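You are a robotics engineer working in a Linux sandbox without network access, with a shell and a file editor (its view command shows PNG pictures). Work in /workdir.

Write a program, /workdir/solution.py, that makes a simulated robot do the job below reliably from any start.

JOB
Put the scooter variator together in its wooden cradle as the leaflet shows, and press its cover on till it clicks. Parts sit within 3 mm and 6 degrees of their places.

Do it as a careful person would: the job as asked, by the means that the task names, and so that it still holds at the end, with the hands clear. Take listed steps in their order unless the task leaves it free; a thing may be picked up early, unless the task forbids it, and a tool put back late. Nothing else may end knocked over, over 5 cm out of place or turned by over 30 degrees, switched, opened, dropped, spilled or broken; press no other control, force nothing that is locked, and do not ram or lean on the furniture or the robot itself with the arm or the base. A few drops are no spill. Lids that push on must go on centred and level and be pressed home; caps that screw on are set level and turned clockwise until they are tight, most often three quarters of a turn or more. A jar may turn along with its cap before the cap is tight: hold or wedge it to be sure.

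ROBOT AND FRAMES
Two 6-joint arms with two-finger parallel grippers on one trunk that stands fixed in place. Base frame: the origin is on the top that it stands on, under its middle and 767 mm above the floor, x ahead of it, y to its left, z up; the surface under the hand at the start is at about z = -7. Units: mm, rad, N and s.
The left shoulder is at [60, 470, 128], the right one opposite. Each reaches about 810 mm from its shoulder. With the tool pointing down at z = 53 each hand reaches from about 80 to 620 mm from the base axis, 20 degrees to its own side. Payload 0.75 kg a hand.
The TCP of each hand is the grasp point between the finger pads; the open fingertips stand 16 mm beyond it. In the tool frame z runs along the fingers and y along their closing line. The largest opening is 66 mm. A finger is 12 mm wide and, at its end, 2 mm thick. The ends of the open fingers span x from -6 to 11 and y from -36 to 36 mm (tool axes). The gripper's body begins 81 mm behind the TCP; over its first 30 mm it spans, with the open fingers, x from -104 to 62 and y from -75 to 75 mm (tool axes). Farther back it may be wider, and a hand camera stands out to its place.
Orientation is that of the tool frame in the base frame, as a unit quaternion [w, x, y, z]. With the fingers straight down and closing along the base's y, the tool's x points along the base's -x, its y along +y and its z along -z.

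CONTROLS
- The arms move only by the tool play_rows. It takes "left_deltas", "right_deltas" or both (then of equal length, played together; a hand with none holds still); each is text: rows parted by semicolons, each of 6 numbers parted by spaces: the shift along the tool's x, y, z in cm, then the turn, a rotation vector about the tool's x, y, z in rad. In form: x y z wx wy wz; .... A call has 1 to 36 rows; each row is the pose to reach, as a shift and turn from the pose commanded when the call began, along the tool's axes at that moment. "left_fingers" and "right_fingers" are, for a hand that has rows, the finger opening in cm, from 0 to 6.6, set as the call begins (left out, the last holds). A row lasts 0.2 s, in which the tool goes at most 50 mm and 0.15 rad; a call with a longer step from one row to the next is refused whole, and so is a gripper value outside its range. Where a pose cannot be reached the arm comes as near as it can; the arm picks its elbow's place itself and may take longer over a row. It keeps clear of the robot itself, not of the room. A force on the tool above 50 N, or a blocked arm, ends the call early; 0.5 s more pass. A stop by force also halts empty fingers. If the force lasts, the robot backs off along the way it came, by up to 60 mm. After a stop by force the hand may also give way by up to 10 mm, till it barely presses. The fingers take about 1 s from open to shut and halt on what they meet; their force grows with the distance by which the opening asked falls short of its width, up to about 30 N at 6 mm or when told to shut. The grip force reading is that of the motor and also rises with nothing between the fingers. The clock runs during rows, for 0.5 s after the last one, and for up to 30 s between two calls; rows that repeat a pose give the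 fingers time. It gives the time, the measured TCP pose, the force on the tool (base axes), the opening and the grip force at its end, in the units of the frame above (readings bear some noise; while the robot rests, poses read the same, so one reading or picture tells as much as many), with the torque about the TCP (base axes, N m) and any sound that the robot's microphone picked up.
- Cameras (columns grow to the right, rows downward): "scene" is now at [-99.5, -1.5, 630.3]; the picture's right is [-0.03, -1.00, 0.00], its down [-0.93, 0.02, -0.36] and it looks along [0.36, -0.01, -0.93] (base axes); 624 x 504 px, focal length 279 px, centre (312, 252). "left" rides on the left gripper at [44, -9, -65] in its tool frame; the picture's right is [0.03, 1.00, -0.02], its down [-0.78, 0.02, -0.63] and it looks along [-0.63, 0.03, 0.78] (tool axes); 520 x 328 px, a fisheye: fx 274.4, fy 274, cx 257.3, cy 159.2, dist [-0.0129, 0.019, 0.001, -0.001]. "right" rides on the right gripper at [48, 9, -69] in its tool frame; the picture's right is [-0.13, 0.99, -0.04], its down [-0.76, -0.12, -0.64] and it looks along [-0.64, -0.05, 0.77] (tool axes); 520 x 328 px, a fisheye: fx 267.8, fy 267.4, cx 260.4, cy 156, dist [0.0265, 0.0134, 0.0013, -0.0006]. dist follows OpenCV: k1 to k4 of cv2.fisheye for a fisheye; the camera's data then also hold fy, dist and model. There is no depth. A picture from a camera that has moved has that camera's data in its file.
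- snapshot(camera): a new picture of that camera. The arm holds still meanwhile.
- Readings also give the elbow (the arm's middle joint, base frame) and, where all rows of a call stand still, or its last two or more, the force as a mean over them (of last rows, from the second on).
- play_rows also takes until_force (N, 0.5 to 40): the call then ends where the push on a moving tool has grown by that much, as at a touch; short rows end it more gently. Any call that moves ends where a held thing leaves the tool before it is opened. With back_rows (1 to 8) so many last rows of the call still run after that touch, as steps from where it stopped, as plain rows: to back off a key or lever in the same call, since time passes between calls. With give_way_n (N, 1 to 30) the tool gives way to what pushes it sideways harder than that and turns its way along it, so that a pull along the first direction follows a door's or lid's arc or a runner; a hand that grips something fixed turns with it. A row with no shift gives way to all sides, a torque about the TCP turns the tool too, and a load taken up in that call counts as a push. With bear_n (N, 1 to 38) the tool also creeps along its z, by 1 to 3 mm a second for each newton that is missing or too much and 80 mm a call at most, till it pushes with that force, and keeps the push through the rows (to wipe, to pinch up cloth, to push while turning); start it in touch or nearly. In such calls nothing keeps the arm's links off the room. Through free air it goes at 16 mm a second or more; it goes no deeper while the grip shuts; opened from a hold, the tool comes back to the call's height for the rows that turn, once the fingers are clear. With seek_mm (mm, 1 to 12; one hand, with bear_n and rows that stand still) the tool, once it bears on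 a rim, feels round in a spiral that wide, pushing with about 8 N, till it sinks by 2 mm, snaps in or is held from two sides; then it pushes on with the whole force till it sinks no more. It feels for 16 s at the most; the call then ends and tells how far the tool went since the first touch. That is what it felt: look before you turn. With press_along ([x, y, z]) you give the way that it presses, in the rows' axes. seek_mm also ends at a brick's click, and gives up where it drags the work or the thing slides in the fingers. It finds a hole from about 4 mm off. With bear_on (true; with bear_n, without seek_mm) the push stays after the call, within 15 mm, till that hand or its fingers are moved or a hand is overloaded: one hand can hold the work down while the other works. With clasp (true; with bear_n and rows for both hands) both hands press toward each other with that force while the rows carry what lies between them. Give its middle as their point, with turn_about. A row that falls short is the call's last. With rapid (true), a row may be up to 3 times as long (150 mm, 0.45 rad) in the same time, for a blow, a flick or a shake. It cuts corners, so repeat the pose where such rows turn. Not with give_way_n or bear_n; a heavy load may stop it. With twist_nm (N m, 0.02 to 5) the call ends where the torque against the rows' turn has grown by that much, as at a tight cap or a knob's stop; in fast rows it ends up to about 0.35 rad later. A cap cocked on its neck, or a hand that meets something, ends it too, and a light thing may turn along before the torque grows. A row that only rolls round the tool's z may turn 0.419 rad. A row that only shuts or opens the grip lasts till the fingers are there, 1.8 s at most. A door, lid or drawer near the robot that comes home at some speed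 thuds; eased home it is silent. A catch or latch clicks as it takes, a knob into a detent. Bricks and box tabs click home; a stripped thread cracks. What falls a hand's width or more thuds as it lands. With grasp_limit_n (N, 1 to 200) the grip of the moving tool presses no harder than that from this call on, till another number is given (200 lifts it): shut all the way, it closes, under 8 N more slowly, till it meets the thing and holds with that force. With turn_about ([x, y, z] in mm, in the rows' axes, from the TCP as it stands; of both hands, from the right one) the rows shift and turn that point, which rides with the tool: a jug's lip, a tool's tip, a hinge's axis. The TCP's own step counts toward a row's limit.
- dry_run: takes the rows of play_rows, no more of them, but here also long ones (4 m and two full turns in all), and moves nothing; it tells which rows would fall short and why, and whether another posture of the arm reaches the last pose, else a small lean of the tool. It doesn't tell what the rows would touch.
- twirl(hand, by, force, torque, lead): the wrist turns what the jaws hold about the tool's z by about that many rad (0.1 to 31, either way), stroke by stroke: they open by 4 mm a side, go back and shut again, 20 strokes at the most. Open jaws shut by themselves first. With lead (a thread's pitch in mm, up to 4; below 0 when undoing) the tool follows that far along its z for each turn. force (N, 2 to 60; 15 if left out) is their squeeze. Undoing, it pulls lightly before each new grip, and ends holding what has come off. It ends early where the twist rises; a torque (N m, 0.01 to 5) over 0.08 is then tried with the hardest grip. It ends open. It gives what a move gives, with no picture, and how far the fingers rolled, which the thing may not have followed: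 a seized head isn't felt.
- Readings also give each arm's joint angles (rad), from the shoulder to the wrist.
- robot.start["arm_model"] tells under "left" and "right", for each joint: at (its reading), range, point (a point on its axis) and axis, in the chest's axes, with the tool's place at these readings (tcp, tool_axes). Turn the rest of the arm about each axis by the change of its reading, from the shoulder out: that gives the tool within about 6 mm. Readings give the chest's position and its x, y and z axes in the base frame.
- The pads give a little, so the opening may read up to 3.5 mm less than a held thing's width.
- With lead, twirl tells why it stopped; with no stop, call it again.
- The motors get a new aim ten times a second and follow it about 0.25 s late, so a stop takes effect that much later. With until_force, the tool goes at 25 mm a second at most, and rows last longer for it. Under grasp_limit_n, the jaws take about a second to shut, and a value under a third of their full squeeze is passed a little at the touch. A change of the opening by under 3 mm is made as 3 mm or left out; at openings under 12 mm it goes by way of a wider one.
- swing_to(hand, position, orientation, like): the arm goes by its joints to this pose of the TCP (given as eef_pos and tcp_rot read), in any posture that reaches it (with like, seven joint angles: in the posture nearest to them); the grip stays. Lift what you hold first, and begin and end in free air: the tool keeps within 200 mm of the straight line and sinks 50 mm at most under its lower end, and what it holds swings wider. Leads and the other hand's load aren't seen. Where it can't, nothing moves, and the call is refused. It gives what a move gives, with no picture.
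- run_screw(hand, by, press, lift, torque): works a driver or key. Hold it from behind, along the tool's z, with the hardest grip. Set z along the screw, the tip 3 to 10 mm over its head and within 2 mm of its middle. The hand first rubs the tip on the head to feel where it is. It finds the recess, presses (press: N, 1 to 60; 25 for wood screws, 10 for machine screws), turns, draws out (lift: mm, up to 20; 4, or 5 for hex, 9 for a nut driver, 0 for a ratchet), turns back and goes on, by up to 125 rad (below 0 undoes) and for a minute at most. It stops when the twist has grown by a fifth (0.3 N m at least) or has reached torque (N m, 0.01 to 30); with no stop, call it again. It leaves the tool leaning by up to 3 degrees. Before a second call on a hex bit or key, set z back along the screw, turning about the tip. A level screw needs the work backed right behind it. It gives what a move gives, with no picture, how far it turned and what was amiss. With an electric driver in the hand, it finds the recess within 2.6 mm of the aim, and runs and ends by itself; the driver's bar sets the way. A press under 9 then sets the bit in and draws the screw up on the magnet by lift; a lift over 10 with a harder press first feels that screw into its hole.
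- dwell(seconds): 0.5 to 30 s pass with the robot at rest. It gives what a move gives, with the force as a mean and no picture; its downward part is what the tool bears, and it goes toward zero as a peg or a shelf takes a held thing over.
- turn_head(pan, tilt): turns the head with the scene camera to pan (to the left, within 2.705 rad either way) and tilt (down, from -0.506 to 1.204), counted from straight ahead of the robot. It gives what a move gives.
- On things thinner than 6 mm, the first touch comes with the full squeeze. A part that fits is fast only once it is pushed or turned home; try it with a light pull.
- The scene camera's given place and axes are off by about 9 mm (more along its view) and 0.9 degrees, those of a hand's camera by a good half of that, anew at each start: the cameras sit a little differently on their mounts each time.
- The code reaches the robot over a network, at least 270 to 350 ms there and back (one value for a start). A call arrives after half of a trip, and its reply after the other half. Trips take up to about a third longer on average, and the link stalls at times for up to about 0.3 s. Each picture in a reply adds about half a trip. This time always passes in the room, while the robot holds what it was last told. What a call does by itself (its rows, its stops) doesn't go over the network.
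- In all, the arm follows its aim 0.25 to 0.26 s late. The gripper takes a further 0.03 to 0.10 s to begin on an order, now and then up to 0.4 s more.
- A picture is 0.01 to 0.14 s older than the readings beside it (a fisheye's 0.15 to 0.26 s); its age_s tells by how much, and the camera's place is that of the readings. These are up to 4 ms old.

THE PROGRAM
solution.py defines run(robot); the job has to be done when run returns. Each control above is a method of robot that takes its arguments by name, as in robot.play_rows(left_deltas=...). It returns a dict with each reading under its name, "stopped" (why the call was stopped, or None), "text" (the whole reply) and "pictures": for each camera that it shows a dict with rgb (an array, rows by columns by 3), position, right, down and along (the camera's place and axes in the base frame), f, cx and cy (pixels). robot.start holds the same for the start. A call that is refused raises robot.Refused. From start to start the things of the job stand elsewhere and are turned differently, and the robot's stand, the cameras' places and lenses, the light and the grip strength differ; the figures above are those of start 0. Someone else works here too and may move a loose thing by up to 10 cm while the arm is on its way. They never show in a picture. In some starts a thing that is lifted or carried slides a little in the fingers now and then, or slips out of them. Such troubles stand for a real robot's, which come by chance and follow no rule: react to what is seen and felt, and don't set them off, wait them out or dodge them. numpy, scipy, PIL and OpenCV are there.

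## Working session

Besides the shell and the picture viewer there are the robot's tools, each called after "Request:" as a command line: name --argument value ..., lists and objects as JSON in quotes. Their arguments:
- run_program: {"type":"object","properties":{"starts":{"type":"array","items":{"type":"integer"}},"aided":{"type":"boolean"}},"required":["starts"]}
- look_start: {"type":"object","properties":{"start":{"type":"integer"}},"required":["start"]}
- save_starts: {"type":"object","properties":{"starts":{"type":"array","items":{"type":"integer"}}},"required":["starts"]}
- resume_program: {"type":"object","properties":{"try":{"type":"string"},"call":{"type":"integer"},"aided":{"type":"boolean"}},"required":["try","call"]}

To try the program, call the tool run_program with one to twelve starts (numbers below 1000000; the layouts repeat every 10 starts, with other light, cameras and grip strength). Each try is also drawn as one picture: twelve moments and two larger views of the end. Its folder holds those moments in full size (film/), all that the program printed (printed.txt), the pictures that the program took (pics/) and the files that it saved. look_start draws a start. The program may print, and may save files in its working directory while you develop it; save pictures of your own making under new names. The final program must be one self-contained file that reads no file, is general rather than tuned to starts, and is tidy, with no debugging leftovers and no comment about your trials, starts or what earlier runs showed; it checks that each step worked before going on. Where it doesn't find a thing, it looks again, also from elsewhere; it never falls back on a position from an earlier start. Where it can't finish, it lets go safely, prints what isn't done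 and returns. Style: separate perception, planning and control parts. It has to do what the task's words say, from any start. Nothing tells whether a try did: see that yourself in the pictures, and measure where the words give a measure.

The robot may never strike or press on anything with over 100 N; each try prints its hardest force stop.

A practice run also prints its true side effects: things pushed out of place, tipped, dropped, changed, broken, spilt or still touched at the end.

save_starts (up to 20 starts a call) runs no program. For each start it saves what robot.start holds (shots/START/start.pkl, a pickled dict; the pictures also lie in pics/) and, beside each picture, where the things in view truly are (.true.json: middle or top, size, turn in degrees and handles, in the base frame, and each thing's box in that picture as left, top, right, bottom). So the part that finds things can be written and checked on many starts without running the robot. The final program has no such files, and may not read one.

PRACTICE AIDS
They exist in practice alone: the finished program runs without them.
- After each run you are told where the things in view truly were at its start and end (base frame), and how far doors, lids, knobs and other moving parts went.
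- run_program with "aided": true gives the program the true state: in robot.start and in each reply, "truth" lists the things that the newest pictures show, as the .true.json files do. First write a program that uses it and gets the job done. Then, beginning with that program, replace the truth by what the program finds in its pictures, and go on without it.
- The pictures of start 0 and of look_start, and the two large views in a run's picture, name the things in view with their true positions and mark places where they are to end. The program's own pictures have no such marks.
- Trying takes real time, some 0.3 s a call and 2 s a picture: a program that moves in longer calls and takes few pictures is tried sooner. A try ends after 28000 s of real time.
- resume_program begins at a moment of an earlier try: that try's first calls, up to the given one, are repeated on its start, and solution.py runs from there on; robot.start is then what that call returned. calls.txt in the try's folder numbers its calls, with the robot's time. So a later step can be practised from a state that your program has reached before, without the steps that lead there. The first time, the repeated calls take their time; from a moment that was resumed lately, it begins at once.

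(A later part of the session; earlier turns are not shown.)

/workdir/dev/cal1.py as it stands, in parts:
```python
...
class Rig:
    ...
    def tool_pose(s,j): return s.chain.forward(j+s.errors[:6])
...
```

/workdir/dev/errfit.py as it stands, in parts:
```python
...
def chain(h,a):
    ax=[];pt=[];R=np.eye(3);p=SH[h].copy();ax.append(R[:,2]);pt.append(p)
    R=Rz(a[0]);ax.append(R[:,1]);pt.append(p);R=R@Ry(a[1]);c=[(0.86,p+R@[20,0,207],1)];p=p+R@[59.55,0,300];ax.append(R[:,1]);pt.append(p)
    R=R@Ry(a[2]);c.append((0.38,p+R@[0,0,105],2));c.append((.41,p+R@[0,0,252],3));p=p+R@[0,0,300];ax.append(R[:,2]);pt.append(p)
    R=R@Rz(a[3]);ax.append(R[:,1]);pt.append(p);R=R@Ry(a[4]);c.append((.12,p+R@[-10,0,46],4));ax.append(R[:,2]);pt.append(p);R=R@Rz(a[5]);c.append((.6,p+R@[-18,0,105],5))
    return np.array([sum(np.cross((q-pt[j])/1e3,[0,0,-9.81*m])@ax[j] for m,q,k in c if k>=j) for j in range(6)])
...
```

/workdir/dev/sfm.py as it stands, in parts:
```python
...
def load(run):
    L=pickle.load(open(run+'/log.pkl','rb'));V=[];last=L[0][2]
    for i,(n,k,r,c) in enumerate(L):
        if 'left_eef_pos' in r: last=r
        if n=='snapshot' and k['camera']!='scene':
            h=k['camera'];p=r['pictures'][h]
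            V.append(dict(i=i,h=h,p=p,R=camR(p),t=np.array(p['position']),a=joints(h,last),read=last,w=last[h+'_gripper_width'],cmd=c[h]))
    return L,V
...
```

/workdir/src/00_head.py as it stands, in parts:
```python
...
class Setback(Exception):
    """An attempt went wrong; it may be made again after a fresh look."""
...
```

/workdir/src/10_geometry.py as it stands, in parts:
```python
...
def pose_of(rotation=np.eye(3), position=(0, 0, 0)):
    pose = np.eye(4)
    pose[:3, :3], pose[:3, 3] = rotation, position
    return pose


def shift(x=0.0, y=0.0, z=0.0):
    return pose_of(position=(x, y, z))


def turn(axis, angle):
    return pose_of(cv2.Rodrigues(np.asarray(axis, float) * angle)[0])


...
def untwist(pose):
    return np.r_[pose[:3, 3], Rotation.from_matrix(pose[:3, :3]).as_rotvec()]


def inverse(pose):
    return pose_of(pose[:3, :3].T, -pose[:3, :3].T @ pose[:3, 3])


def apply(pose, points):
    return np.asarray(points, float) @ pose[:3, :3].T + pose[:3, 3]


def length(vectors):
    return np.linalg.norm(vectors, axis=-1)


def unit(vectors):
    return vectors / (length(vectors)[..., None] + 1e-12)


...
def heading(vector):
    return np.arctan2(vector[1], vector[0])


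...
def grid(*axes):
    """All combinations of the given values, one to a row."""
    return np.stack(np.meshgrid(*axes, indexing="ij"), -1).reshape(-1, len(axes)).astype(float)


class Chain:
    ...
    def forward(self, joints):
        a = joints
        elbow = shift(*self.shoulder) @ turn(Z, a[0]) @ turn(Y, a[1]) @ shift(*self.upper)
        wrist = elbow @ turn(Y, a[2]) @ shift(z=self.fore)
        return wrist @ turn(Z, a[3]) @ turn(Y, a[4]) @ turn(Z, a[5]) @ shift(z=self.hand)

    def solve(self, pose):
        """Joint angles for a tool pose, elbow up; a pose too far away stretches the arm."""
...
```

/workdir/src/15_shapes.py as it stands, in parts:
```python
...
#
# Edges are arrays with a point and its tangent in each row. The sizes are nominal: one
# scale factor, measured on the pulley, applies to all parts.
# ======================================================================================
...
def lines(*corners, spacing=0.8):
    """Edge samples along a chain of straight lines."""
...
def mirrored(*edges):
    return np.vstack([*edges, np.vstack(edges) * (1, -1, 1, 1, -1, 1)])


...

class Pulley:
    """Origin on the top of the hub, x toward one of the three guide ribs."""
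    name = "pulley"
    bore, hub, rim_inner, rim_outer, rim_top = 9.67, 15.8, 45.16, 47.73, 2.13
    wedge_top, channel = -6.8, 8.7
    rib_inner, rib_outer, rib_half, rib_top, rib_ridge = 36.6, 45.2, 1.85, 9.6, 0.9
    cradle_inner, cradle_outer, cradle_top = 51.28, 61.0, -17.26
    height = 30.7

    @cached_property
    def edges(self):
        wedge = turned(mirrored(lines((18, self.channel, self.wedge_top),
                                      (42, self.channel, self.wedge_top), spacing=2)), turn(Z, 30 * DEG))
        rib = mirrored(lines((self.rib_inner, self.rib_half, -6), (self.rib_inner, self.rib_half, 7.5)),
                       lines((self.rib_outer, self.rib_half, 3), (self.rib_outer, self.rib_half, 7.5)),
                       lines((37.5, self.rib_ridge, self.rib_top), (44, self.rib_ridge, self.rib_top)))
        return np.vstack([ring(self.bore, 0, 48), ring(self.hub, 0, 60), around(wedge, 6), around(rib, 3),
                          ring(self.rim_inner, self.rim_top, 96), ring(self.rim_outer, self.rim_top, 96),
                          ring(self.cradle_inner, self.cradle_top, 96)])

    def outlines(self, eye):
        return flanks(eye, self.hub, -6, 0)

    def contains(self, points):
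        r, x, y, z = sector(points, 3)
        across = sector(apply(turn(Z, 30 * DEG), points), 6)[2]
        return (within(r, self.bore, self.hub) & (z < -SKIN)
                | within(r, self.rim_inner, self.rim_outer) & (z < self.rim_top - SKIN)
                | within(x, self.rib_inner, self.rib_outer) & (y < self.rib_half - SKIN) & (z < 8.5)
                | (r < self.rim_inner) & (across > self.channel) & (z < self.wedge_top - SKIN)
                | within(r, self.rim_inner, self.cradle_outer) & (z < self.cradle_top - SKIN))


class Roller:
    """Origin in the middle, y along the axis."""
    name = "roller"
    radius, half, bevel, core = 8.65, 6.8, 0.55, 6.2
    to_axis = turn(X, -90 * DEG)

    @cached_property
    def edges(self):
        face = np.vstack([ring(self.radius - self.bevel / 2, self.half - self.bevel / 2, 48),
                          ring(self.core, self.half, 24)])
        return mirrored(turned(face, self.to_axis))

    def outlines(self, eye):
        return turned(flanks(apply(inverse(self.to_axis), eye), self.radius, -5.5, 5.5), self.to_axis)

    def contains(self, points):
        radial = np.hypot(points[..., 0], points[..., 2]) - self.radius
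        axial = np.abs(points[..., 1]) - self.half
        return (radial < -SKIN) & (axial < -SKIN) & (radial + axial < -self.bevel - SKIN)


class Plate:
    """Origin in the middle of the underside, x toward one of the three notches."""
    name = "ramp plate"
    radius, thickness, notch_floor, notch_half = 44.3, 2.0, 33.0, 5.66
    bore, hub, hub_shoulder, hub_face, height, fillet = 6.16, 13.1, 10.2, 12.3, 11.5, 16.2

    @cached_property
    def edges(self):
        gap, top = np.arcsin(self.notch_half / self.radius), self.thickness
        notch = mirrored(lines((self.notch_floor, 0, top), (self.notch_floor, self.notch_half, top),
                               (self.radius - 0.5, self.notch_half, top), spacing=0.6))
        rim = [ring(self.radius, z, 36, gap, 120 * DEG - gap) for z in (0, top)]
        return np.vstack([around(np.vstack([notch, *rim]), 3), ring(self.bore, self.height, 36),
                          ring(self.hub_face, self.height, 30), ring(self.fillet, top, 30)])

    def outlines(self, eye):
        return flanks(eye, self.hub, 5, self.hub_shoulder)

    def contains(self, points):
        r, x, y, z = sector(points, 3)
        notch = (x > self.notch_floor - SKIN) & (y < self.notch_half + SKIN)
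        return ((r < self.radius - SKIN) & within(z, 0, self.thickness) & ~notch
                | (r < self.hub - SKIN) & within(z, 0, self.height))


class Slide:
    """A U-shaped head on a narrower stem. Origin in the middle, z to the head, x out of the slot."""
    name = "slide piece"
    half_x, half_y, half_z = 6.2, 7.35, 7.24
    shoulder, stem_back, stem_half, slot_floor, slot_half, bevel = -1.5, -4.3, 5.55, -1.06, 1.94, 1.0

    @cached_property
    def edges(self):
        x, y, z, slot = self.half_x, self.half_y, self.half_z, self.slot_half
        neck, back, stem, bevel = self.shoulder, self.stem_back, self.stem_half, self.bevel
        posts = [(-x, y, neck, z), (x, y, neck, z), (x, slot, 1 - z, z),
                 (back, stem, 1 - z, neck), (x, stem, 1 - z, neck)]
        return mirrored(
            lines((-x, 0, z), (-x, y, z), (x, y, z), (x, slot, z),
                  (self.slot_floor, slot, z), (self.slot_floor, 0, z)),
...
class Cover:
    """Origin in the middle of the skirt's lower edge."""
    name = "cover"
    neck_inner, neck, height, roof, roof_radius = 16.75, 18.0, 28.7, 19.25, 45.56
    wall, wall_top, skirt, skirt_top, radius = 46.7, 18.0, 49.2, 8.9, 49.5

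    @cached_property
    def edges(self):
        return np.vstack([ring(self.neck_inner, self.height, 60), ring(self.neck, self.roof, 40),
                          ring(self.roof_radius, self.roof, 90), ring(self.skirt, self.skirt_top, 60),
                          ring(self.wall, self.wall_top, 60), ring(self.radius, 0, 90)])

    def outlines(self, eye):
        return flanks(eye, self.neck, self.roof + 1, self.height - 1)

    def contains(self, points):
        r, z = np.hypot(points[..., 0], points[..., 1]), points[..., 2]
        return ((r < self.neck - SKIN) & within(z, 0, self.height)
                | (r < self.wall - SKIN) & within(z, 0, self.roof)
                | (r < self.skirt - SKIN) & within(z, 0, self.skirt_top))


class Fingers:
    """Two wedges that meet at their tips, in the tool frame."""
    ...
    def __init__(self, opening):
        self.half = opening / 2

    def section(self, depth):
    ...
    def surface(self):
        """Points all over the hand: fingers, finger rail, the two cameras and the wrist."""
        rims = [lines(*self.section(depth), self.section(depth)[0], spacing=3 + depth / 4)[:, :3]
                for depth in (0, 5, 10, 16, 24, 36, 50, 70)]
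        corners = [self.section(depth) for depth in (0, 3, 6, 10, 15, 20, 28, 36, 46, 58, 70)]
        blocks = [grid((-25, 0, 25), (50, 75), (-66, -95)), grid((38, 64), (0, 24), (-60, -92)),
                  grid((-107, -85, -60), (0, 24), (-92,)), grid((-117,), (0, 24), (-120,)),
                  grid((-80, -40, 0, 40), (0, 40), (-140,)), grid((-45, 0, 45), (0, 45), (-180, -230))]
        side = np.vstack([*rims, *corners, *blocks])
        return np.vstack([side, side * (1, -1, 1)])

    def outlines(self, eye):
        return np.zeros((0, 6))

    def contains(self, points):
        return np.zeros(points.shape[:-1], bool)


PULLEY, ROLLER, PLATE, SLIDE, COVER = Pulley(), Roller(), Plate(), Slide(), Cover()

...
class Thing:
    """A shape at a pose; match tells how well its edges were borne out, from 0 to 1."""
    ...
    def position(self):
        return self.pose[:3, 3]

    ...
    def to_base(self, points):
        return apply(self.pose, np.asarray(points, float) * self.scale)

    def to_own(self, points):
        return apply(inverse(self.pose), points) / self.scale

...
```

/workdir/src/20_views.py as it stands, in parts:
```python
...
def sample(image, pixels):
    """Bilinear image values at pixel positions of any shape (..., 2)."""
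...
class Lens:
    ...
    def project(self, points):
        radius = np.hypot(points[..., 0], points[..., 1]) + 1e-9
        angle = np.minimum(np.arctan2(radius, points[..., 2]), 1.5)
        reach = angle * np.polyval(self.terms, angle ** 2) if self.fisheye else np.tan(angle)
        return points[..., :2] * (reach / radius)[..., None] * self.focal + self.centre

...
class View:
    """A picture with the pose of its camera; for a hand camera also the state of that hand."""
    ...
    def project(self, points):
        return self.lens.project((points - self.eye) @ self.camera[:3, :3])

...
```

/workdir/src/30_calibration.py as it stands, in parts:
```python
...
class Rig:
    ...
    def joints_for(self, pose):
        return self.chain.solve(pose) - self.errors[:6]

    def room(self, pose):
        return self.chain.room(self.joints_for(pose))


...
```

View /workdir/view/m0.png

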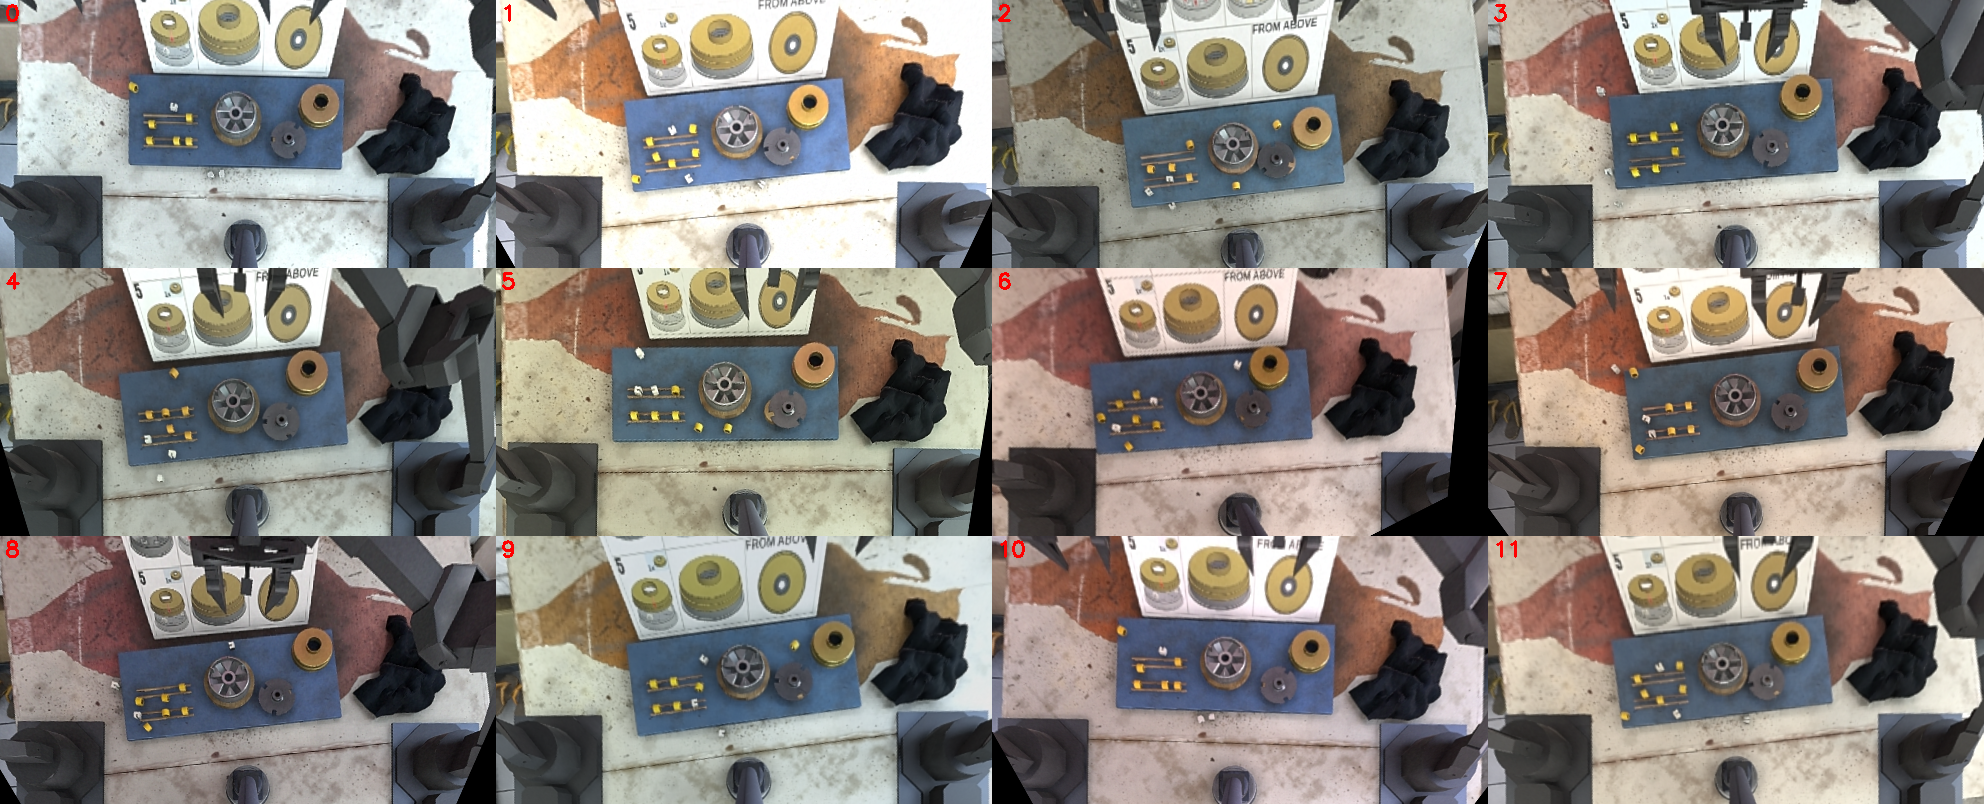

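```bash
cd /workdir && export OMP_NUM_THREADS=1 OPENBLAS_NUM_THREADS=1 && python3 - <<'E'
p='src/15_shapes.py';s=open(p).read()
s=s.replace('''# Edges are arrays with a point and its tangent in each row. The sizes are nominal: one
# scale factor, measured on the pulley, applies to all parts.''','''# Edges are arrays with a point and its tangent in each row. Bulk is a list of rough blocks
# for the hands to keep off. The sizes are nominal: one scale factor, measured on the
# pulley, applies to all parts.''')
s=s.replace('''class Pulley:
''','''def block(half_x, half_y, bottom, top, rounding=0.0, pose=np.eye(4)):
    return inverse(pose @ shift(z=(bottom + top) / 2)), np.array([half_x, half_y, (top - bottom) / 2]), rounding


def drum(radius, bottom, top, pose=np.eye(4)):
    return block(0, 0, bottom, top, radius, pose)


class Shape:
    """What has only bulk; the parts add their edges and tell which points they hide."""

    def __init__(self, *bulk):
        self.bulk = bulk or getattr(self, "bulk", ())

    def outlines(self, eye):
        return np.zeros((0, 6))

    def contains(self, points):
        return np.zeros(points.shape[:-1], bool)


class Board(Shape):
    """Origin in the middle of the top, x toward the leaflet."""
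    half_x, half_y, thickness, rails = 109.5, 267.0, 11.0, 3.0
    bulk = [block(half_x, half_y, -thickness, 0)]

    @cached_property
    def edges(self):
        x, y = self.half_x, self.half_y
        return mirrored(lines((-x, 0, 0), (-x, y, 0), (x, y, 0), (x, 0, 0), spacing=5))


class Pulley(Shape):
''')
for n in ('Roller','Plate','Slide','Cover','Fingers'): s=s.replace(f'class {n}:',f'class {n}(Shape):')
s=s.replace("    height = 30.7\n","""    height = 30.7
    bulk = [drum(cradle_outer, -height, cradle_top), drum(cradle_inner, cradle_top, -10),
            drum(rim_outer + 0.5, cradle_top, rim_top),
            *[block(4.5, 1.8, 0, 10.2, pose=turn(Z, k * 120 * DEG) @ shift(41)) for k in range(3)]]
""")
s=s.replace("    to_axis = turn(X, -90 * DEG)\n","    to_axis = turn(X, -90 * DEG)\n    bulk = [drum(radius, -half, half, to_axis)]\n")
s=s.replace("12.3, 11.5, 16.2\n","12.3, 11.5, 16.2\n    bulk = [drum(radius, -3, thickness), drum(hub, 0, height)]\n")
s=s.replace("1.94, 1.0\n","1.94, 1.0\n    bulk = [block(half_x, half_y, -half_z, half_z)]\n")
s=s.replace("8.9, 49.5\n","8.9, 49.5\n    bulk = [drum(radius, 0, roof), drum(neck, 0, height)]\n")
s=s.replace('''    def outlines(self, eye):
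        return np.zeros((0, 6))

    def contains(self, points):
        x, y, z''','''    def contains(self, points):
        x, y, z''')
s=s.replace('''        return np.vstack([side, side * (1, -1, 1)])

    def outlines(self, eye):
        return np.zeros((0, 6))

    def contains(self, points):
        return np.zeros(points.shape[:-1], bool)
''','''        return np.vstack([side, side * (1, -1, 1)])
''')
s=s.replace("        self.half = opening / 2\n","        super().__init__()\n        self.half = opening / 2\n")
s=s.replace("PULLEY, ROLLER, PLATE, SLIDE, COVER = Pulley()","BOARD, PULLEY, ROLLER, PLATE, SLIDE, COVER = Board(), Pulley()")
s=s.rstrip('\n')+'''

    def distance(self, points):
        """How far points are from the thing's bulk; below zero inside it."""
        own, nearest = self.to_own(points), np.inf
        for to_block, half, rounding in self.shape.bulk:
            over = np.abs(apply(to_block, own)) - half
            beside = length(np.maximum(over[..., :2], 0)) + np.minimum(over[..., :2].max(-1), 0) - rounding
            outside = np.hypot(np.maximum(beside, 0), np.maximum(over[..., 2], 0))
            nearest = np.minimum(nearest, outside + np.minimum(np.maximum(beside, over[..., 2]), 0))
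        return nearest * self.scale


'''
open(p,'w').write(s)
E
cat > src/28_bench.py <<'E'
# ======================================================================================
# Perception: the bench
# ======================================================================================

class Bench:
    """What is known of the work place: the board, the fixtures round it and the parts."""

    def __init__(self, board, shoulders):
        self.board, self.table = board, board.position[2] - BOARD.thickness
        self.pulley, self.loose, self.fitted = None, [], []
        feet = [shift(*shoulder[:2]) for shoulder in shoulders]
        self.fixtures = [Thing(Shape(drum(55, -10, 25), drum(35, 0, 700),
                                     *[block(115, 115, -10, 20, pose=foot) for foot in feet],
                                     *[drum(85, 0, 170, foot) for foot in feet]), np.eye(4))]

    @property
    def leaflet(self):
        """The space kept free for the leaflet, which leans back from the board's far edge."""
        lean = shift(BOARD.half_x + 2) @ turn(Y, 33 * DEG) @ shift(40)
        return Thing(Shape(block(40, 255, -40, 350, pose=lean)), self.board.pose, self.board.scale)

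    @property
    def parts(self):
        return [*filter(None, [self.pulley]), *self.fitted, *self.loose]

    def off_board(self, points):
        """How far points lie outside the board's outline; below zero within it."""
        return (np.abs(self.board.to_own(points)[..., :2]) - (BOARD.half_x, BOARD.half_y)).max(-1)

    def level(self, points):
        """The height of the board or the table under points."""
        return self.table + (self.off_board(points) < 0) * BOARD.thickness * self.board.scale

    def ground(self, cell):
        """A map of points on the board and the table round it."""
        xs, ys = np.arange(-300, 190, cell), np.arange(-420, 480, cell)
        points = apply(self.board.pose, grid(xs, ys, [0])).reshape(len(xs), len(ys), 3)
        points[..., 2] = self.level(points)
        return points

    def distance(self, points, ignore=()):
        """How far points are from everything but the ignored things."""
        bodies = [self.board, self.leaflet, *self.fixtures]
        bodies += [part for part in self.parts if length(points - part.position).min() < 110]
        return np.min([points[..., 2] - self.table,
                       *[body.distance(points) for body in bodies if body not in ignore]], axis=0)


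def find_board(view):
    """The place where a rectangle of the board's size is bluest against its surroundings."""
    cell, rim, best = 3.0, 12, (0.0, None)
    steps = np.arange(-600, 600, cell)
    plane = grid(steps, steps, [0]).reshape(len(steps), len(steps), 3)
    blueness = np.clip(np.log(view.rgb + np.float32(12)) @ np.float32([-1, 0, 1]), -0.2, 0.5)
    size = np.round(np.array([BOARD.half_y, BOARD.half_x]) / cell).astype(int) * 2 + 1
    for angle in np.arange(-90, 90, 1) * DEG:
        frame = shift(300, 0, 5) @ turn(Z, angle)
        image = sample(blueness, view.project(apply(frame, plane)))
        inner, exact, outer = (cv2.boxFilter(image, -1, size + more, normalize=False) for more in (-rim, 0, rim))
        contrast = ((exact - inner) / (size.prod() - (size - rim).prod()) + exact / size.prod()
                    - 2 * (outer - exact) / ((size + rim).prod() - size.prod()))
        _, score, _, (column, row) = cv2.minMaxLoc(contrast * (length(plane) < 300))
        if score > best[0]:
            best = score, frame @ shift(*plane[row, column])
    return Thing(BOARD, best[1]) if best[0] > 0.2 else None


E
cat > src/50_plan.py <<'E'
# ======================================================================================
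# Planning
# ======================================================================================

WIDE = 66.0                             # the largest finger opening
SIGHT_LINE = unit(np.array([-0.52, 0.0, 0.85]))     # from a hand camera, past the fingertips


def hand_pose(tips, yaw, pitch=0.0, roll=0.0):
    """The tool pose with its fingertips at a point; a positive pitch turns the camera downward."""
    return shift(*tips) @ turn(Z, yaw) @ turn(Y, np.pi + pitch) @ turn(X, roll) @ shift(*-Fingers.tips)


def tips_of(pose):
    return apply(pose, Fingers.tips)


def clearance(bench, pose, fingers, ignore=()):
    """The gap between the hand and anything else, less an allowance that grows toward the wrist."""
    allowance = 0.04 * (Fingers.tips[2] - fingers.surface[:, 2])
    return (bench.distance(apply(pose, fingers.surface), ignore) - allowance).min()


def straight(start, goal, step):
    """Poses that take the fingertips along a line, ending with goal."""
    spin, way = untwist(inverse(start) @ goal)[3:], tips_of(goal) - tips_of(start)
    count = int(max(length(way) / step, length(spin) / min(0.12, step / 100))) + 1
    return [pose_of(start[:3, :3], tips_of(start) + way * k / count) @ turn(spin, k / count)
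            @ shift(*-Fingers.tips) for k in range(1, count + 1)]


def crossing(rig, start, goal):
    """Like straight, but the hand turns the way that its joints allow."""
    first, last, way = rig.joints_for(start), rig.joints_for(goal), tips_of(goal) - tips_of(start)
    shares = np.linspace(0, 1, 9)
    spin = max(length(untwist(inverse(a) @ b)[3:]) for a, b in
               itertools.pairwise(rig.tool_pose(first + (last - first) * share) for share in shares))
    shares = np.linspace(0, 1, int(max(length(way) / 30, spin * 8 / 0.135)) + 2)[1:]
    return [pose_of(rig.tool_pose(first + (last - first) * share)[:3, :3], tips_of(start) + way * share)
            @ shift(*-Fingers.tips) for share in shares]


def playable(rig, poses):
    joints = np.array([rig.joints_for(pose) for pose in poses])
    return min(map(rig.chain.room, joints)) > 0 and np.abs(np.diff(joints, axis=0)).max(initial=0) < 0.6


def plan_route(rig, bench, start, goal, opening, load=None):
    """The lowest safe way up, across and down to goal; load is a held thing, in the tool frame."""
    fingers, top = Fingers(opening), max(tips_of(start)[2], tips_of(goal)[2])

    def free(pose):
        return clearance(bench, pose, fingers) > 7 and (
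            load is None or bench.distance(apply(pose, load.to_base(load.shape.edges[::3, :3]))).min() > 7)

    for level in (-np.inf, *(top + np.array([-60, -30, 0, 15, 30, 50, 80, 120]))):
        up, over = (shift(z=max(0, level - tips_of(pose)[2])) @ pose for pose in (start, goal))
        across = crossing(rig, up, over)
        route = [*straight(start, up, 20), *across, *straight(over, goal, 20)]
        if playable(rig, route) and all(map(free, [up, *across])):
            return route
    return None


def viewpoint(rig, target, distance, yaw, pitch, roll=0.0):
    """The tool pose from which the camera sees target between the open fingers."""
    rotation = hand_pose((0, 0, 0), yaw, pitch, roll)[:3, :3]
    return pose_of(rotation, target - rotation @ (rig.mount[:3, 3] * (1, 0, 1) + SIGHT_LINE * distance))


def usable(rig, bench, pose, gap=12):
    return rig.room(pose) > 0.12 and clearance(bench, pose, OPEN_HAND) > gap


def plan_survey(rig, bench, variant=0):
    """Viewpoints that show this hand's side of the bench from many directions."""
    side = np.sign(rig.chain.shoulder[1])
    spots = [(40, 330), (-60, 300), (-170, 240), (-50, 180), (50, 200), (60, 70), (-30, 60), (-160, 110),
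             (-140, -20), (-50, 130), (-150, 190), (0, 260), (-110, 280), (70, 320)]
    poses = []
    for index, (x, y) in enumerate(spots):
        target = apply(bench.board.pose, (x, y if side > 0 else -0.8 * y, 0))
        phase = index / (len(spots) - 1)
        wish = np.array([(phase - 0.5) * 4.2 * side * (-1) ** variant, (0.45, 0.0, 0.25)[(index + variant) % 3],
                         (-0.3, 0.3)[index % 2], 215])
        options = wish + grid(np.arange(-1.5, 1.6, 0.25), (0, -0.2, 0.2), (0, -wish[2]), (0, 30))
        for yaw, pitch, roll, distance in options[np.argsort(np.abs(options - wish) @ (1, 2, 2, 0.01))]:
            pose = viewpoint(rig, target, distance, heading(target - rig.chain.shoulder) + yaw, pitch, roll)
            if usable(rig, bench, pose, 35) and apply(pose, OPEN_HAND.surface)[:, 2].min() > bench.table + 95:
                poses.append(pose)
                break
    return poses


OPEN_HAND = Fingers(WIDE)


E
cat > src/60_arm.py <<'E'
# ======================================================================================
# Control: the arms
# ======================================================================================

class Arm:
    """Moves one hand through true tool poses.

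    Friction makes each joint trail its aim by a nearly fixed angle, so the aims lead the wanted
    angles by that much; the leads are learnt from where the joints come to rest.
    """

    def __init__(self, robot, hand):
        self.robot, self.hand, self.rig = robot, hand, Rig(robot.start, hand)
        self.chain = self.rig.chain
        self.leads = np.outer((-1, 1), (0.003, 0.015, 0.010, 0.003, 0.005, 0.005))
        self.read(robot.start)
        self.aim, self.load = self.joints, None

    @property
    def pose(self):
        return self.rig.tool_pose(self.joints)

    def read(self, reply):
        """Takes in a reply; the joint angles are sharpened with the finer readings of the tool."""
        self.reply, self.opening = reply, reply[f"{self.hand}_gripper_width"]
        joints = np.array(reply[f"{self.hand}_joint angles"])[self.chain.used] * self.chain.signs
        rotation = Rotation.from_quat(np.roll(reply[f"{self.hand}_tcp_rot"], -1)).as_matrix()
        to_tool, noise = inverse(self.chain.forward(joints)), np.repeat([0.1, 0.0007], 3)
        miss = untwist(to_tool @ pose_of(rotation, reply[f"{self.hand}_eef_pos"])) / noise
        nudges = np.eye(6) * 0.0005
        slopes = np.array([untwist(to_tool @ self.chain.forward(joints + nudge)) for nudge in nudges]) / noise
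        self.joints = joints + nudges @ np.linalg.solve(slopes @ slopes.T + np.eye(6), slopes @ miss)

    def anchor(self):
        """Commands the present pose outright, so that later rows count from a known pose."""
        self.aim, pose = self.joints, self.chain.forward(self.joints)
        orientation = np.roll(Rotation.from_matrix(pose[:3, :3]).as_quat(), 1)
        self.read(self.robot.swing_to(hand=self.hand, position=pose[:3, 3].tolist(), orientation=orientation.tolist(),
                                      like=[float(angle) for angle in self.reply[f"{self.hand}_joint angles"]]))

    def play(self, aims, opening=None, **options):
        """Plays joint aims as rows; steps that are too long for one row are divided."""
        rows = []
        for before, after in itertools.pairwise([self.aim, *aims]):
            step = untwist(inverse(self.chain.forward(before)) @ self.chain.forward(after))
            rows += list(np.linspace(before, after, int(max(length(step[:3]) / 48, length(step[3:]) / 0.146)) + 2)[1:])
        if opening is not None:
            options[f"{self.hand}_fingers"] = float(np.clip(opening, 0, WIDE)) / 10
        for batch in np.array_split(rows, (len(rows) + 35) // 36):
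            to_tool = inverse(self.chain.forward(self.aim))
            steps = [untwist(to_tool @ self.chain.forward(aim)) / (10, 10, 10, 1, 1, 1) for aim in batch]
            options[f"{self.hand}_deltas"] = "; ".join(" ".join(f"{v:.6f}" for v in step) for step in steps)
            self.read(self.robot.play_rows(**options))
            self.aim = batch[-1]
            if self.reply["stopped"] or "out of reach" in self.reply["text"]:
                reason = self.reply["stopped"] or "a pose was out of reach"
                self.anchor()
                raise Setback(f"the {self.hand} arm stopped: {reason}")

    def follow(self, poses, opening=None, rest=1, **options):
        """Goes through poses, a row each, and stays at the last for rest more rows."""
        reached, aim, moved, aims = self.joints, self.aim, np.zeros(6), []
        for pose in poses:
            step = self.rig.joints_for(pose) - reached
            step *= np.abs(step) > JOINT_STEPS
            reached, moved = reached + step, np.where(step * moved < 0, step, moved + step)
            aim = np.where(step == 0, aim, reached + np.where(step < 0, *self.leads))
            aims.append(aim)
        before = self.joints
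        self.play(aims + [aim] * rest, opening, **options)
        self.learn(before, moved, reached)

    def learn(self, before, moved, wanted):
        for way, sign in enumerate((-1, 1)):
            self.leads[way] += 0.7 * (moved * sign > 0) * np.clip(wanted - self.joints, -0.004, 0.004)

    def settle(self, goal, tolerance=0.25):
        """Corrects the pose in free air till the fingertips are within tolerance of goal."""
        for _ in range(5):
            if length(tips_of(self.pose) - tips_of(goal)) > tolerance:
                self.follow([goal])

    def look(self):
        picture = self.robot.snapshot(camera=self.hand)["pictures"][self.hand]
        return View(picture, self.rig, self.joints, self.opening)


JOINT_STEPS = np.array([2, 3, 4, 6, 6, 15]) * 1e-4      # smaller moves of the joints are left out


E
cat > dev/hooks.py <<'E'

# ---------------------------------------------------------------- dev hooks
import pickle as _pk, time as _tm, traceback as _tb, os as _os, sys as _sys
np.set_printoptions(precision=2,suppress=True,linewidth=190)
cv2.setNumThreads(1)
_LOG=[None];_R=[None]
def LOG(*a):
    if _LOG[0] is None: _LOG[0]=open('log.txt','a',buffering=1)
    r=_R[0];print('[%d %.0f]'%(r.n,r.t) if r else '',*a,file=_LOG[0])
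class _Rec:
    def __init__(s,robot):
        s._r=robot;s.start=robot.start;s.Refused=robot.Refused;s.n=0;s.t=0;s.truth=robot.start.get('truth')
        s.f=open('log.pkl','wb') if not getattr(robot,'replay',False) else None;s.put(('start',{},robot.start));_R[0]=s
    def put(s,x):
        if s.f: _pk.dump(x,s.f);s.f.flush()
    def __getattr__(s,name):
        def call(**k):
            try: r=getattr(s._r,name)(**k)
            except s.Refused as e: s.put((name,k,str(e)));s.n+=1;LOG('REFUSED',name,e);raise
            s.n+=1;s.t=r.get('time_s',s.t);s.put((name,k,r))
            if r.get('truth'): s.truth=r['truth']
            odd=[l for l in r['text'].split('\n') if l and not l.startswith(('time_s','left_','right_','chest','head pan','left joints','right joints'))]
            if name!='snapshot' and (r.get('stopped') or odd): LOG('!!',name,r.get('stopped'),odd)
            return r
        return call
_run=run
def run(robot):
    t=_tm.process_time()
    try: _run(_Rec(robot))
    except Exception:
        LOG(_tb.format_exc());print('EXC',_tb.format_exc()[-300:])
    LOG('end; cpu',round(_tm.process_time()-t))
E
cat > dev/x1.py <<'E'
def run(robot):
    arms={h:Arm(robot,h) for h in HANDS}
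    board=find_board(View(robot.start['pictures']['scene']));LOG(board.position,heading(board.pose[:,0])/DEG)
    bench=Bench(board,[a.chain.shoulder for a in arms.values()]);views=[]
    def go(a,p):
        r=plan_route(a.rig,bench,a.pose,p,WIDE)
        if r is None: LOG('no route');return False
        a.follow(r);LOG(a.hand,len(r),'err',tips_of(a.pose)-tips_of(p),(a.joints-a.rig.joints_for(p))*1e3,'lead',(a.aim-a.joints)*1e3);return True
    park={h:hand_pose((290,440*s,170),0) for h,s in zip(HANDS,(1,-1))}
    for h,a in arms.items():
        a.anchor();LOG('anchor',(a.aim-a.joints)*1e3);go(a,park[h])
    for h in ('right','left'):
        a=arms[h]
        for p in plan_survey(a.rig,bench):
            if go(a,p): views.append(a.look())
        if h=='right': go(a,park[h])
    _pk.dump(([(v.rig.hand,v.picture,v.joints,v.opening) for v in views],robot.start),open('survey.pkl','wb'))
    rng=np.random.default_rng(1)
    for k in range(5):
        p=hand_pose(board.position+[rng.uniform(-60,40),rng.uniform(0,200),90],rng.uniform(-2,1))
        if go(a,shift(z=15)@p):
            a.follow(straight(a.pose,p,5));LOG('  down',tips_of(a.pose)-tips_of(p),(a.joints-a.rig.joints_for(p))*1e3,'lead',(a.aim-a.joints)*1e3)
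            for i in range(3):
                a.follow([p]);LOG('  fix ',tips_of(a.pose)-tips_of(p),(a.joints-a.rig.joints_for(p))*1e3,'lead',(a.aim-a.joints)*1e3)
            p=shift(z=-10)@p;a.follow(straight(a.pose,p,2));LOG('  down',tips_of(a.pose)-tips_of(p),(a.joints-a.rig.joints_for(p))*1e3,'lead',(a.aim-a.joints)*1e3)
E
cat > dev/build.sh <<'E'
#!/bin/bash
# build.sh [main file] : dev build with hooks
cd /workdir; cat src/*.py "$@" dev/hooks.py > solution.py
E
chmod +x dev/build.sh; dev/build.sh dev/x1.py
cat > dev/lib.py <<'E'
import glob,pickle,time,sys,json,os
sys.path.insert(0,'/workdir/dev')
for _f in sorted(glob.glob('/workdir/src/*.py')): exec(compile(open(_f).read(),_f,'exec'))
np.set_printoptions(precision=2,suppress=True,linewidth=190)
cv2.setNumThreads(1)
from mont import *
def truth_of(s):
    T={}
    for f in glob.glob(f'/workdir/shots/{s}/pics/*.true.json'):
        d=json.load(open(f));d=d if isinstance(d,list) else d.get('things',d)
        for t in d:T[(t['name'],tuple(t.get('centre',t.get('top',()))))]=t
    return list(T.values())
def calls(run):
    f=open(run+'/log.pkl','rb');L=[]
    try:
        while 1:L.append(pickle.load(f))
    except Exception: return L
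E
cat > dev/t.py <<'E'
from lib import *
for s in range(20):
    st=pickle.load(open(f'shots/{s}/start.pkl','rb'));t=time.time();b=find_board(View(st['pictures']['scene']));t1=time.time()
    rigs=[Rig(st,h) for h in HANDS];bench=Bench(b,[g.chain.shoulder for g in rigs]);o=[]
    for g,sg in zip(rigs,(1,-1)):
        pk=hand_pose((290,440*sg,170),0);P=[g.chain.start_pose,pk,*plan_survey(g,bench),pk]
        o.append([len(plan_route(g,bench,a,c,66) or []) for a,c in zip(P,P[1:])])
    print(s,b.position[:2],round(heading(b.pose[:,0])/DEG),[(t['centre'][:2],t['yaw']+90) for t in truth_of(s) if 'board' in t['name']],o if s<10 else '',round(t1-t,1),round(time.time()-t1,1))
E
python3 dev/t.py
```

```text
0 [312.52  29.79] -1 [([302.0, 24.0], -1.0)] [[9, 22, 8, 8, 8, 9, 8, 8, 8, 8, 9, 9, 12, 7, 13, 16], [15, 23, 9, 8, 8, 13, 8, 8, 8, 7, 8, 8, 10, 8, 9, 13]] 3.1 0.3
1 [280.22  16.02] 6 [([270.0, 32.0], 7.0)] [[9, 23, 8, 8, 9, 9, 9, 8, 8, 9, 9, 8, 10, 7, 14, 15], [6, 23, 9, 8, 8, 12, 8, 10, 9, 7, 8, 8, 10, 8, 10, 12]] 3.0 0.3
2 [240.5   16.87] 7 [([253.0, 22.0], 6.0)] [[11, 23, 7, 10, 15, 9, 8, 7, 9, 17, 11, 9, 16, 11, 15, 15], [14, 23, 9, 8, 8, 12, 8, 10, 9, 8, 7, 8, 10, 7, 10, 12]] 3.1 0.4
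3 [280.16  25.68] 4 [([287.0, 28.0], 4.0)] [[7, 23, 8, 8, 9, 9, 9, 8, 8, 9, 9, 9, 12, 7, 14, 16], [16, 23, 9, 9, 7, 12, 8, 8, 8, 7, 8, 9, 10, 8, 10, 13]] 3.1 0.3
4 [266.98  33.25] 5 [([245.0, 34.0], 6.0)] [[10, 22, 8, 8, 9, 9, 9, 8, 8, 9, 9, 9, 12, 7, 14, 16], [0, 23, 9, 9, 7, 13, 8, 8, 9, 7, 9, 9, 10, 8, 9, 13]] 3.0 0.3
5 [300.  63.] 0 [([292.0, 52.0], 1.0)] [[11, 22, 8, 8, 8, 9, 9, 8, 8, 9, 9, 9, 12, 7, 13, 17], [16, 23, 9, 7, 9, 13, 8, 8, 8, 9, 8, 8, 9, 8, 9, 13]] 3.1 0.3
6 [284.12  98.13] 4 [] [[7, 20, 7, 11, 9, 9, 9, 8, 8, 9, 9, 9, 12, 5, 13, 17], [6, 24, 9, 7, 8, 15, 9, 9, 9, 10, 7, 8, 9, 8, 9, 15]] 3.1 0.4
7 [281.77   0.78] 7 [([281.0, 19.0], 7.0)] [[9, 23, 8, 8, 11, 9, 8, 7, 8, 10, 9, 10, 15, 7, 14, 15], [15, 22, 9, 8, 8, 12, 8, 10, 9, 7, 8, 9, 10, 8, 10, 14]] 3.1 0.3
8 [243.95  45.39] 6 [([260.0, 46.0], 7.0)] [[6, 22, 7, 8, 10, 9, 10, 9, 8, 15, 11, 9, 11, 6, 15, 16], [17, 24, 9, 7, 9, 15, 8, 8, 9, 8, 10, 9, 10, 8, 9, 13]] 3.1 0.4
9 [270.05  16.52] 9 [([259.0, 12.0], 7.0)] [[13, 23, 7, 10, 14, 9, 8, 7, 8, 9, 9, 10, 15, 7, 14, 15], [13, 23, 9, 8, 8, 12, 8, 10, 9, 7, 8, 8, 10, 8, 10, 13]] 3.2 0.3
10 [292.26  36.29] -2 [([302.0, 24.0], -1.0)]  3.1 0.3
11 [280.36  36.88] 7 [([270.0, 32.0], 7.0)]  3.1 0.3
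12 [257.76  28.74] 6 [([253.0, 22.0], 6.0)]  3.2 0.3
13 [280.87  46.51] 5 [([287.0, 28.0], 4.0)]  3.0 0.4
14 [239.4   25.81] 7 [([245.0, 34.0], 6.0)]  3.1 0.4
15 [286.9   62.78] 1 [([292.0, 52.0], 1.0)]  3.1 0.3
16 [282.93  91.86] 5 []  3.1 0.4
17 [285.16  22.36] 7 [([281.0, 19.0], 7.0)]  3.1 0.3
18 [266.99  47.33] 7 [([260.0, 46.0], 7.0)]  3.0 0.3
19 [258.81  29.93] 9 [([259.0, 12.0], 7.0)]  3.1 0.3
```

```bash
cd /workdir && python3 - <<'E'
p='src/50_plan.py';s=open(p).read()
a=s.index("    def free(pose):");b=s.index("def viewpoint")
s=s[:a]+'''    def gap(pose):
        carried = [bench.distance(apply(pose, load.to_base(load.shape.edges[::3, :3]))).min()] if load else []
        return min([clearance(bench, pose, fingers), *carried])

    best, widest = None, min(1.0, gap(start) - 2)
    for level in (-np.inf, *(top + np.array([-60, -30, 0, 15, 30, 50, 80, 120]))):
        up, over = (shift(z=max(0, level - tips_of(pose)[2])) @ pose for pose in (start, goal))
        across = crossing(rig, up, over)
        route = [*straight(start, up, 20)[:-1], up, *across[:-1], over, *straight(over, goal, 20)]
        if playable(rig, route) and (narrowest := min(map(gap, [up, *across]))) > widest:
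            best, widest = route, narrowest
        if widest > 7:
            break
    return best


'''+s[b:]
open(p,'w').write(s)
E
dev/build.sh dev/x1.py
```

```text
(no output)
```

Request:
run_program --starts '[20]' --aided true

```text
start 20: the program ran to its end; ended at 171 s after 91 calls; force stops 0; side effects: none; picture: runs/007_start20/film.png
truly, at the start (base frame, mm): yellow roller middle [248.0, 234.0, 13.0], turned 179.0 degrees; yellow roller middle [248.0, 169.0, 13.0], turned 179.0 degrees; yellow roller middle [247.0, 139.0, 13.0], turned 179.0 degrees; yellow roller middle [288.0, 228.0, 13.0], turned 176.0 degrees; yellow roller middle [377.0, 274.0, 13.0], turned 153.0 degrees; yellow roller middle [304.0, 138.0, 13.0], turned -1.0 degrees; ramp plate middle [251.0, -104.0, 20.0], turned 58.0 degrees; slide piece middle [168.0, 73.0, -1.0], turned -55.0 degrees; slide piece middle [329.0, 175.0, 11.0], turned -12.0 degrees; slide piece middle [157.0, 97.0, 0.0], turned -15.0 degrees; variator cover middle [334.0, -180.0, 19.0], turned -83.0 degrees; variator pulley middle [302.0, 24.0, 25.0], turned -91.0 degrees; blue parts board middle [302.0, 24.0, 5.0], turned -91.0 degrees; variator leaflet middle [523.0, 10.0, 131.0], turned -91.0 degrees; cylinder head middle [745.0, 147.0, 47.0], turned -90.0 degrees
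truly, at the end (base frame, mm): yellow roller middle [248.0, 234.0, 13.0], turned 179.0 degrees; yellow roller middle [248.0, 169.0, 13.0], turned 179.0 degrees; yellow roller middle [247.0, 139.0, 13.0], turned 179.0 degrees; yellow roller middle [288.0, 228.0, 13.0], turned 176.0 degrees; yellow roller middle [377.0, 274.0, 13.0], turned 153.0 degrees; yellow roller middle [304.0, 138.0, 13.0], turned -1.0 degrees; ramp plate middle [251.0, -104.0, 20.0], turned 58.0 degrees; slide piece middle [168.0, 73.0, -1.0], turned -55.0 degrees; slide piece middle [329.0, 175.0, 11.0], turned -12.0 degrees; variator cover middle [334.0, -180.0, 19.0], turned -83.0 degrees; variator pulley middle [302.0, 24.0, 25.0], turned -91.0 degrees; rag middle [268.0, -411.0, 11.0], its own corners [[264.0, -400.0, 3.0], [294.0, -427.0, -7.0], [428.0, -399.0, -6.0], [206.0, -329.0, -1.0]], 45% lying open; blue parts board middle [302.0, 24.0, 5.0], turned -91.0 degrees; variator leaflet middle [523.0, 10.0, 131.0], turned -91.0 degrees
```

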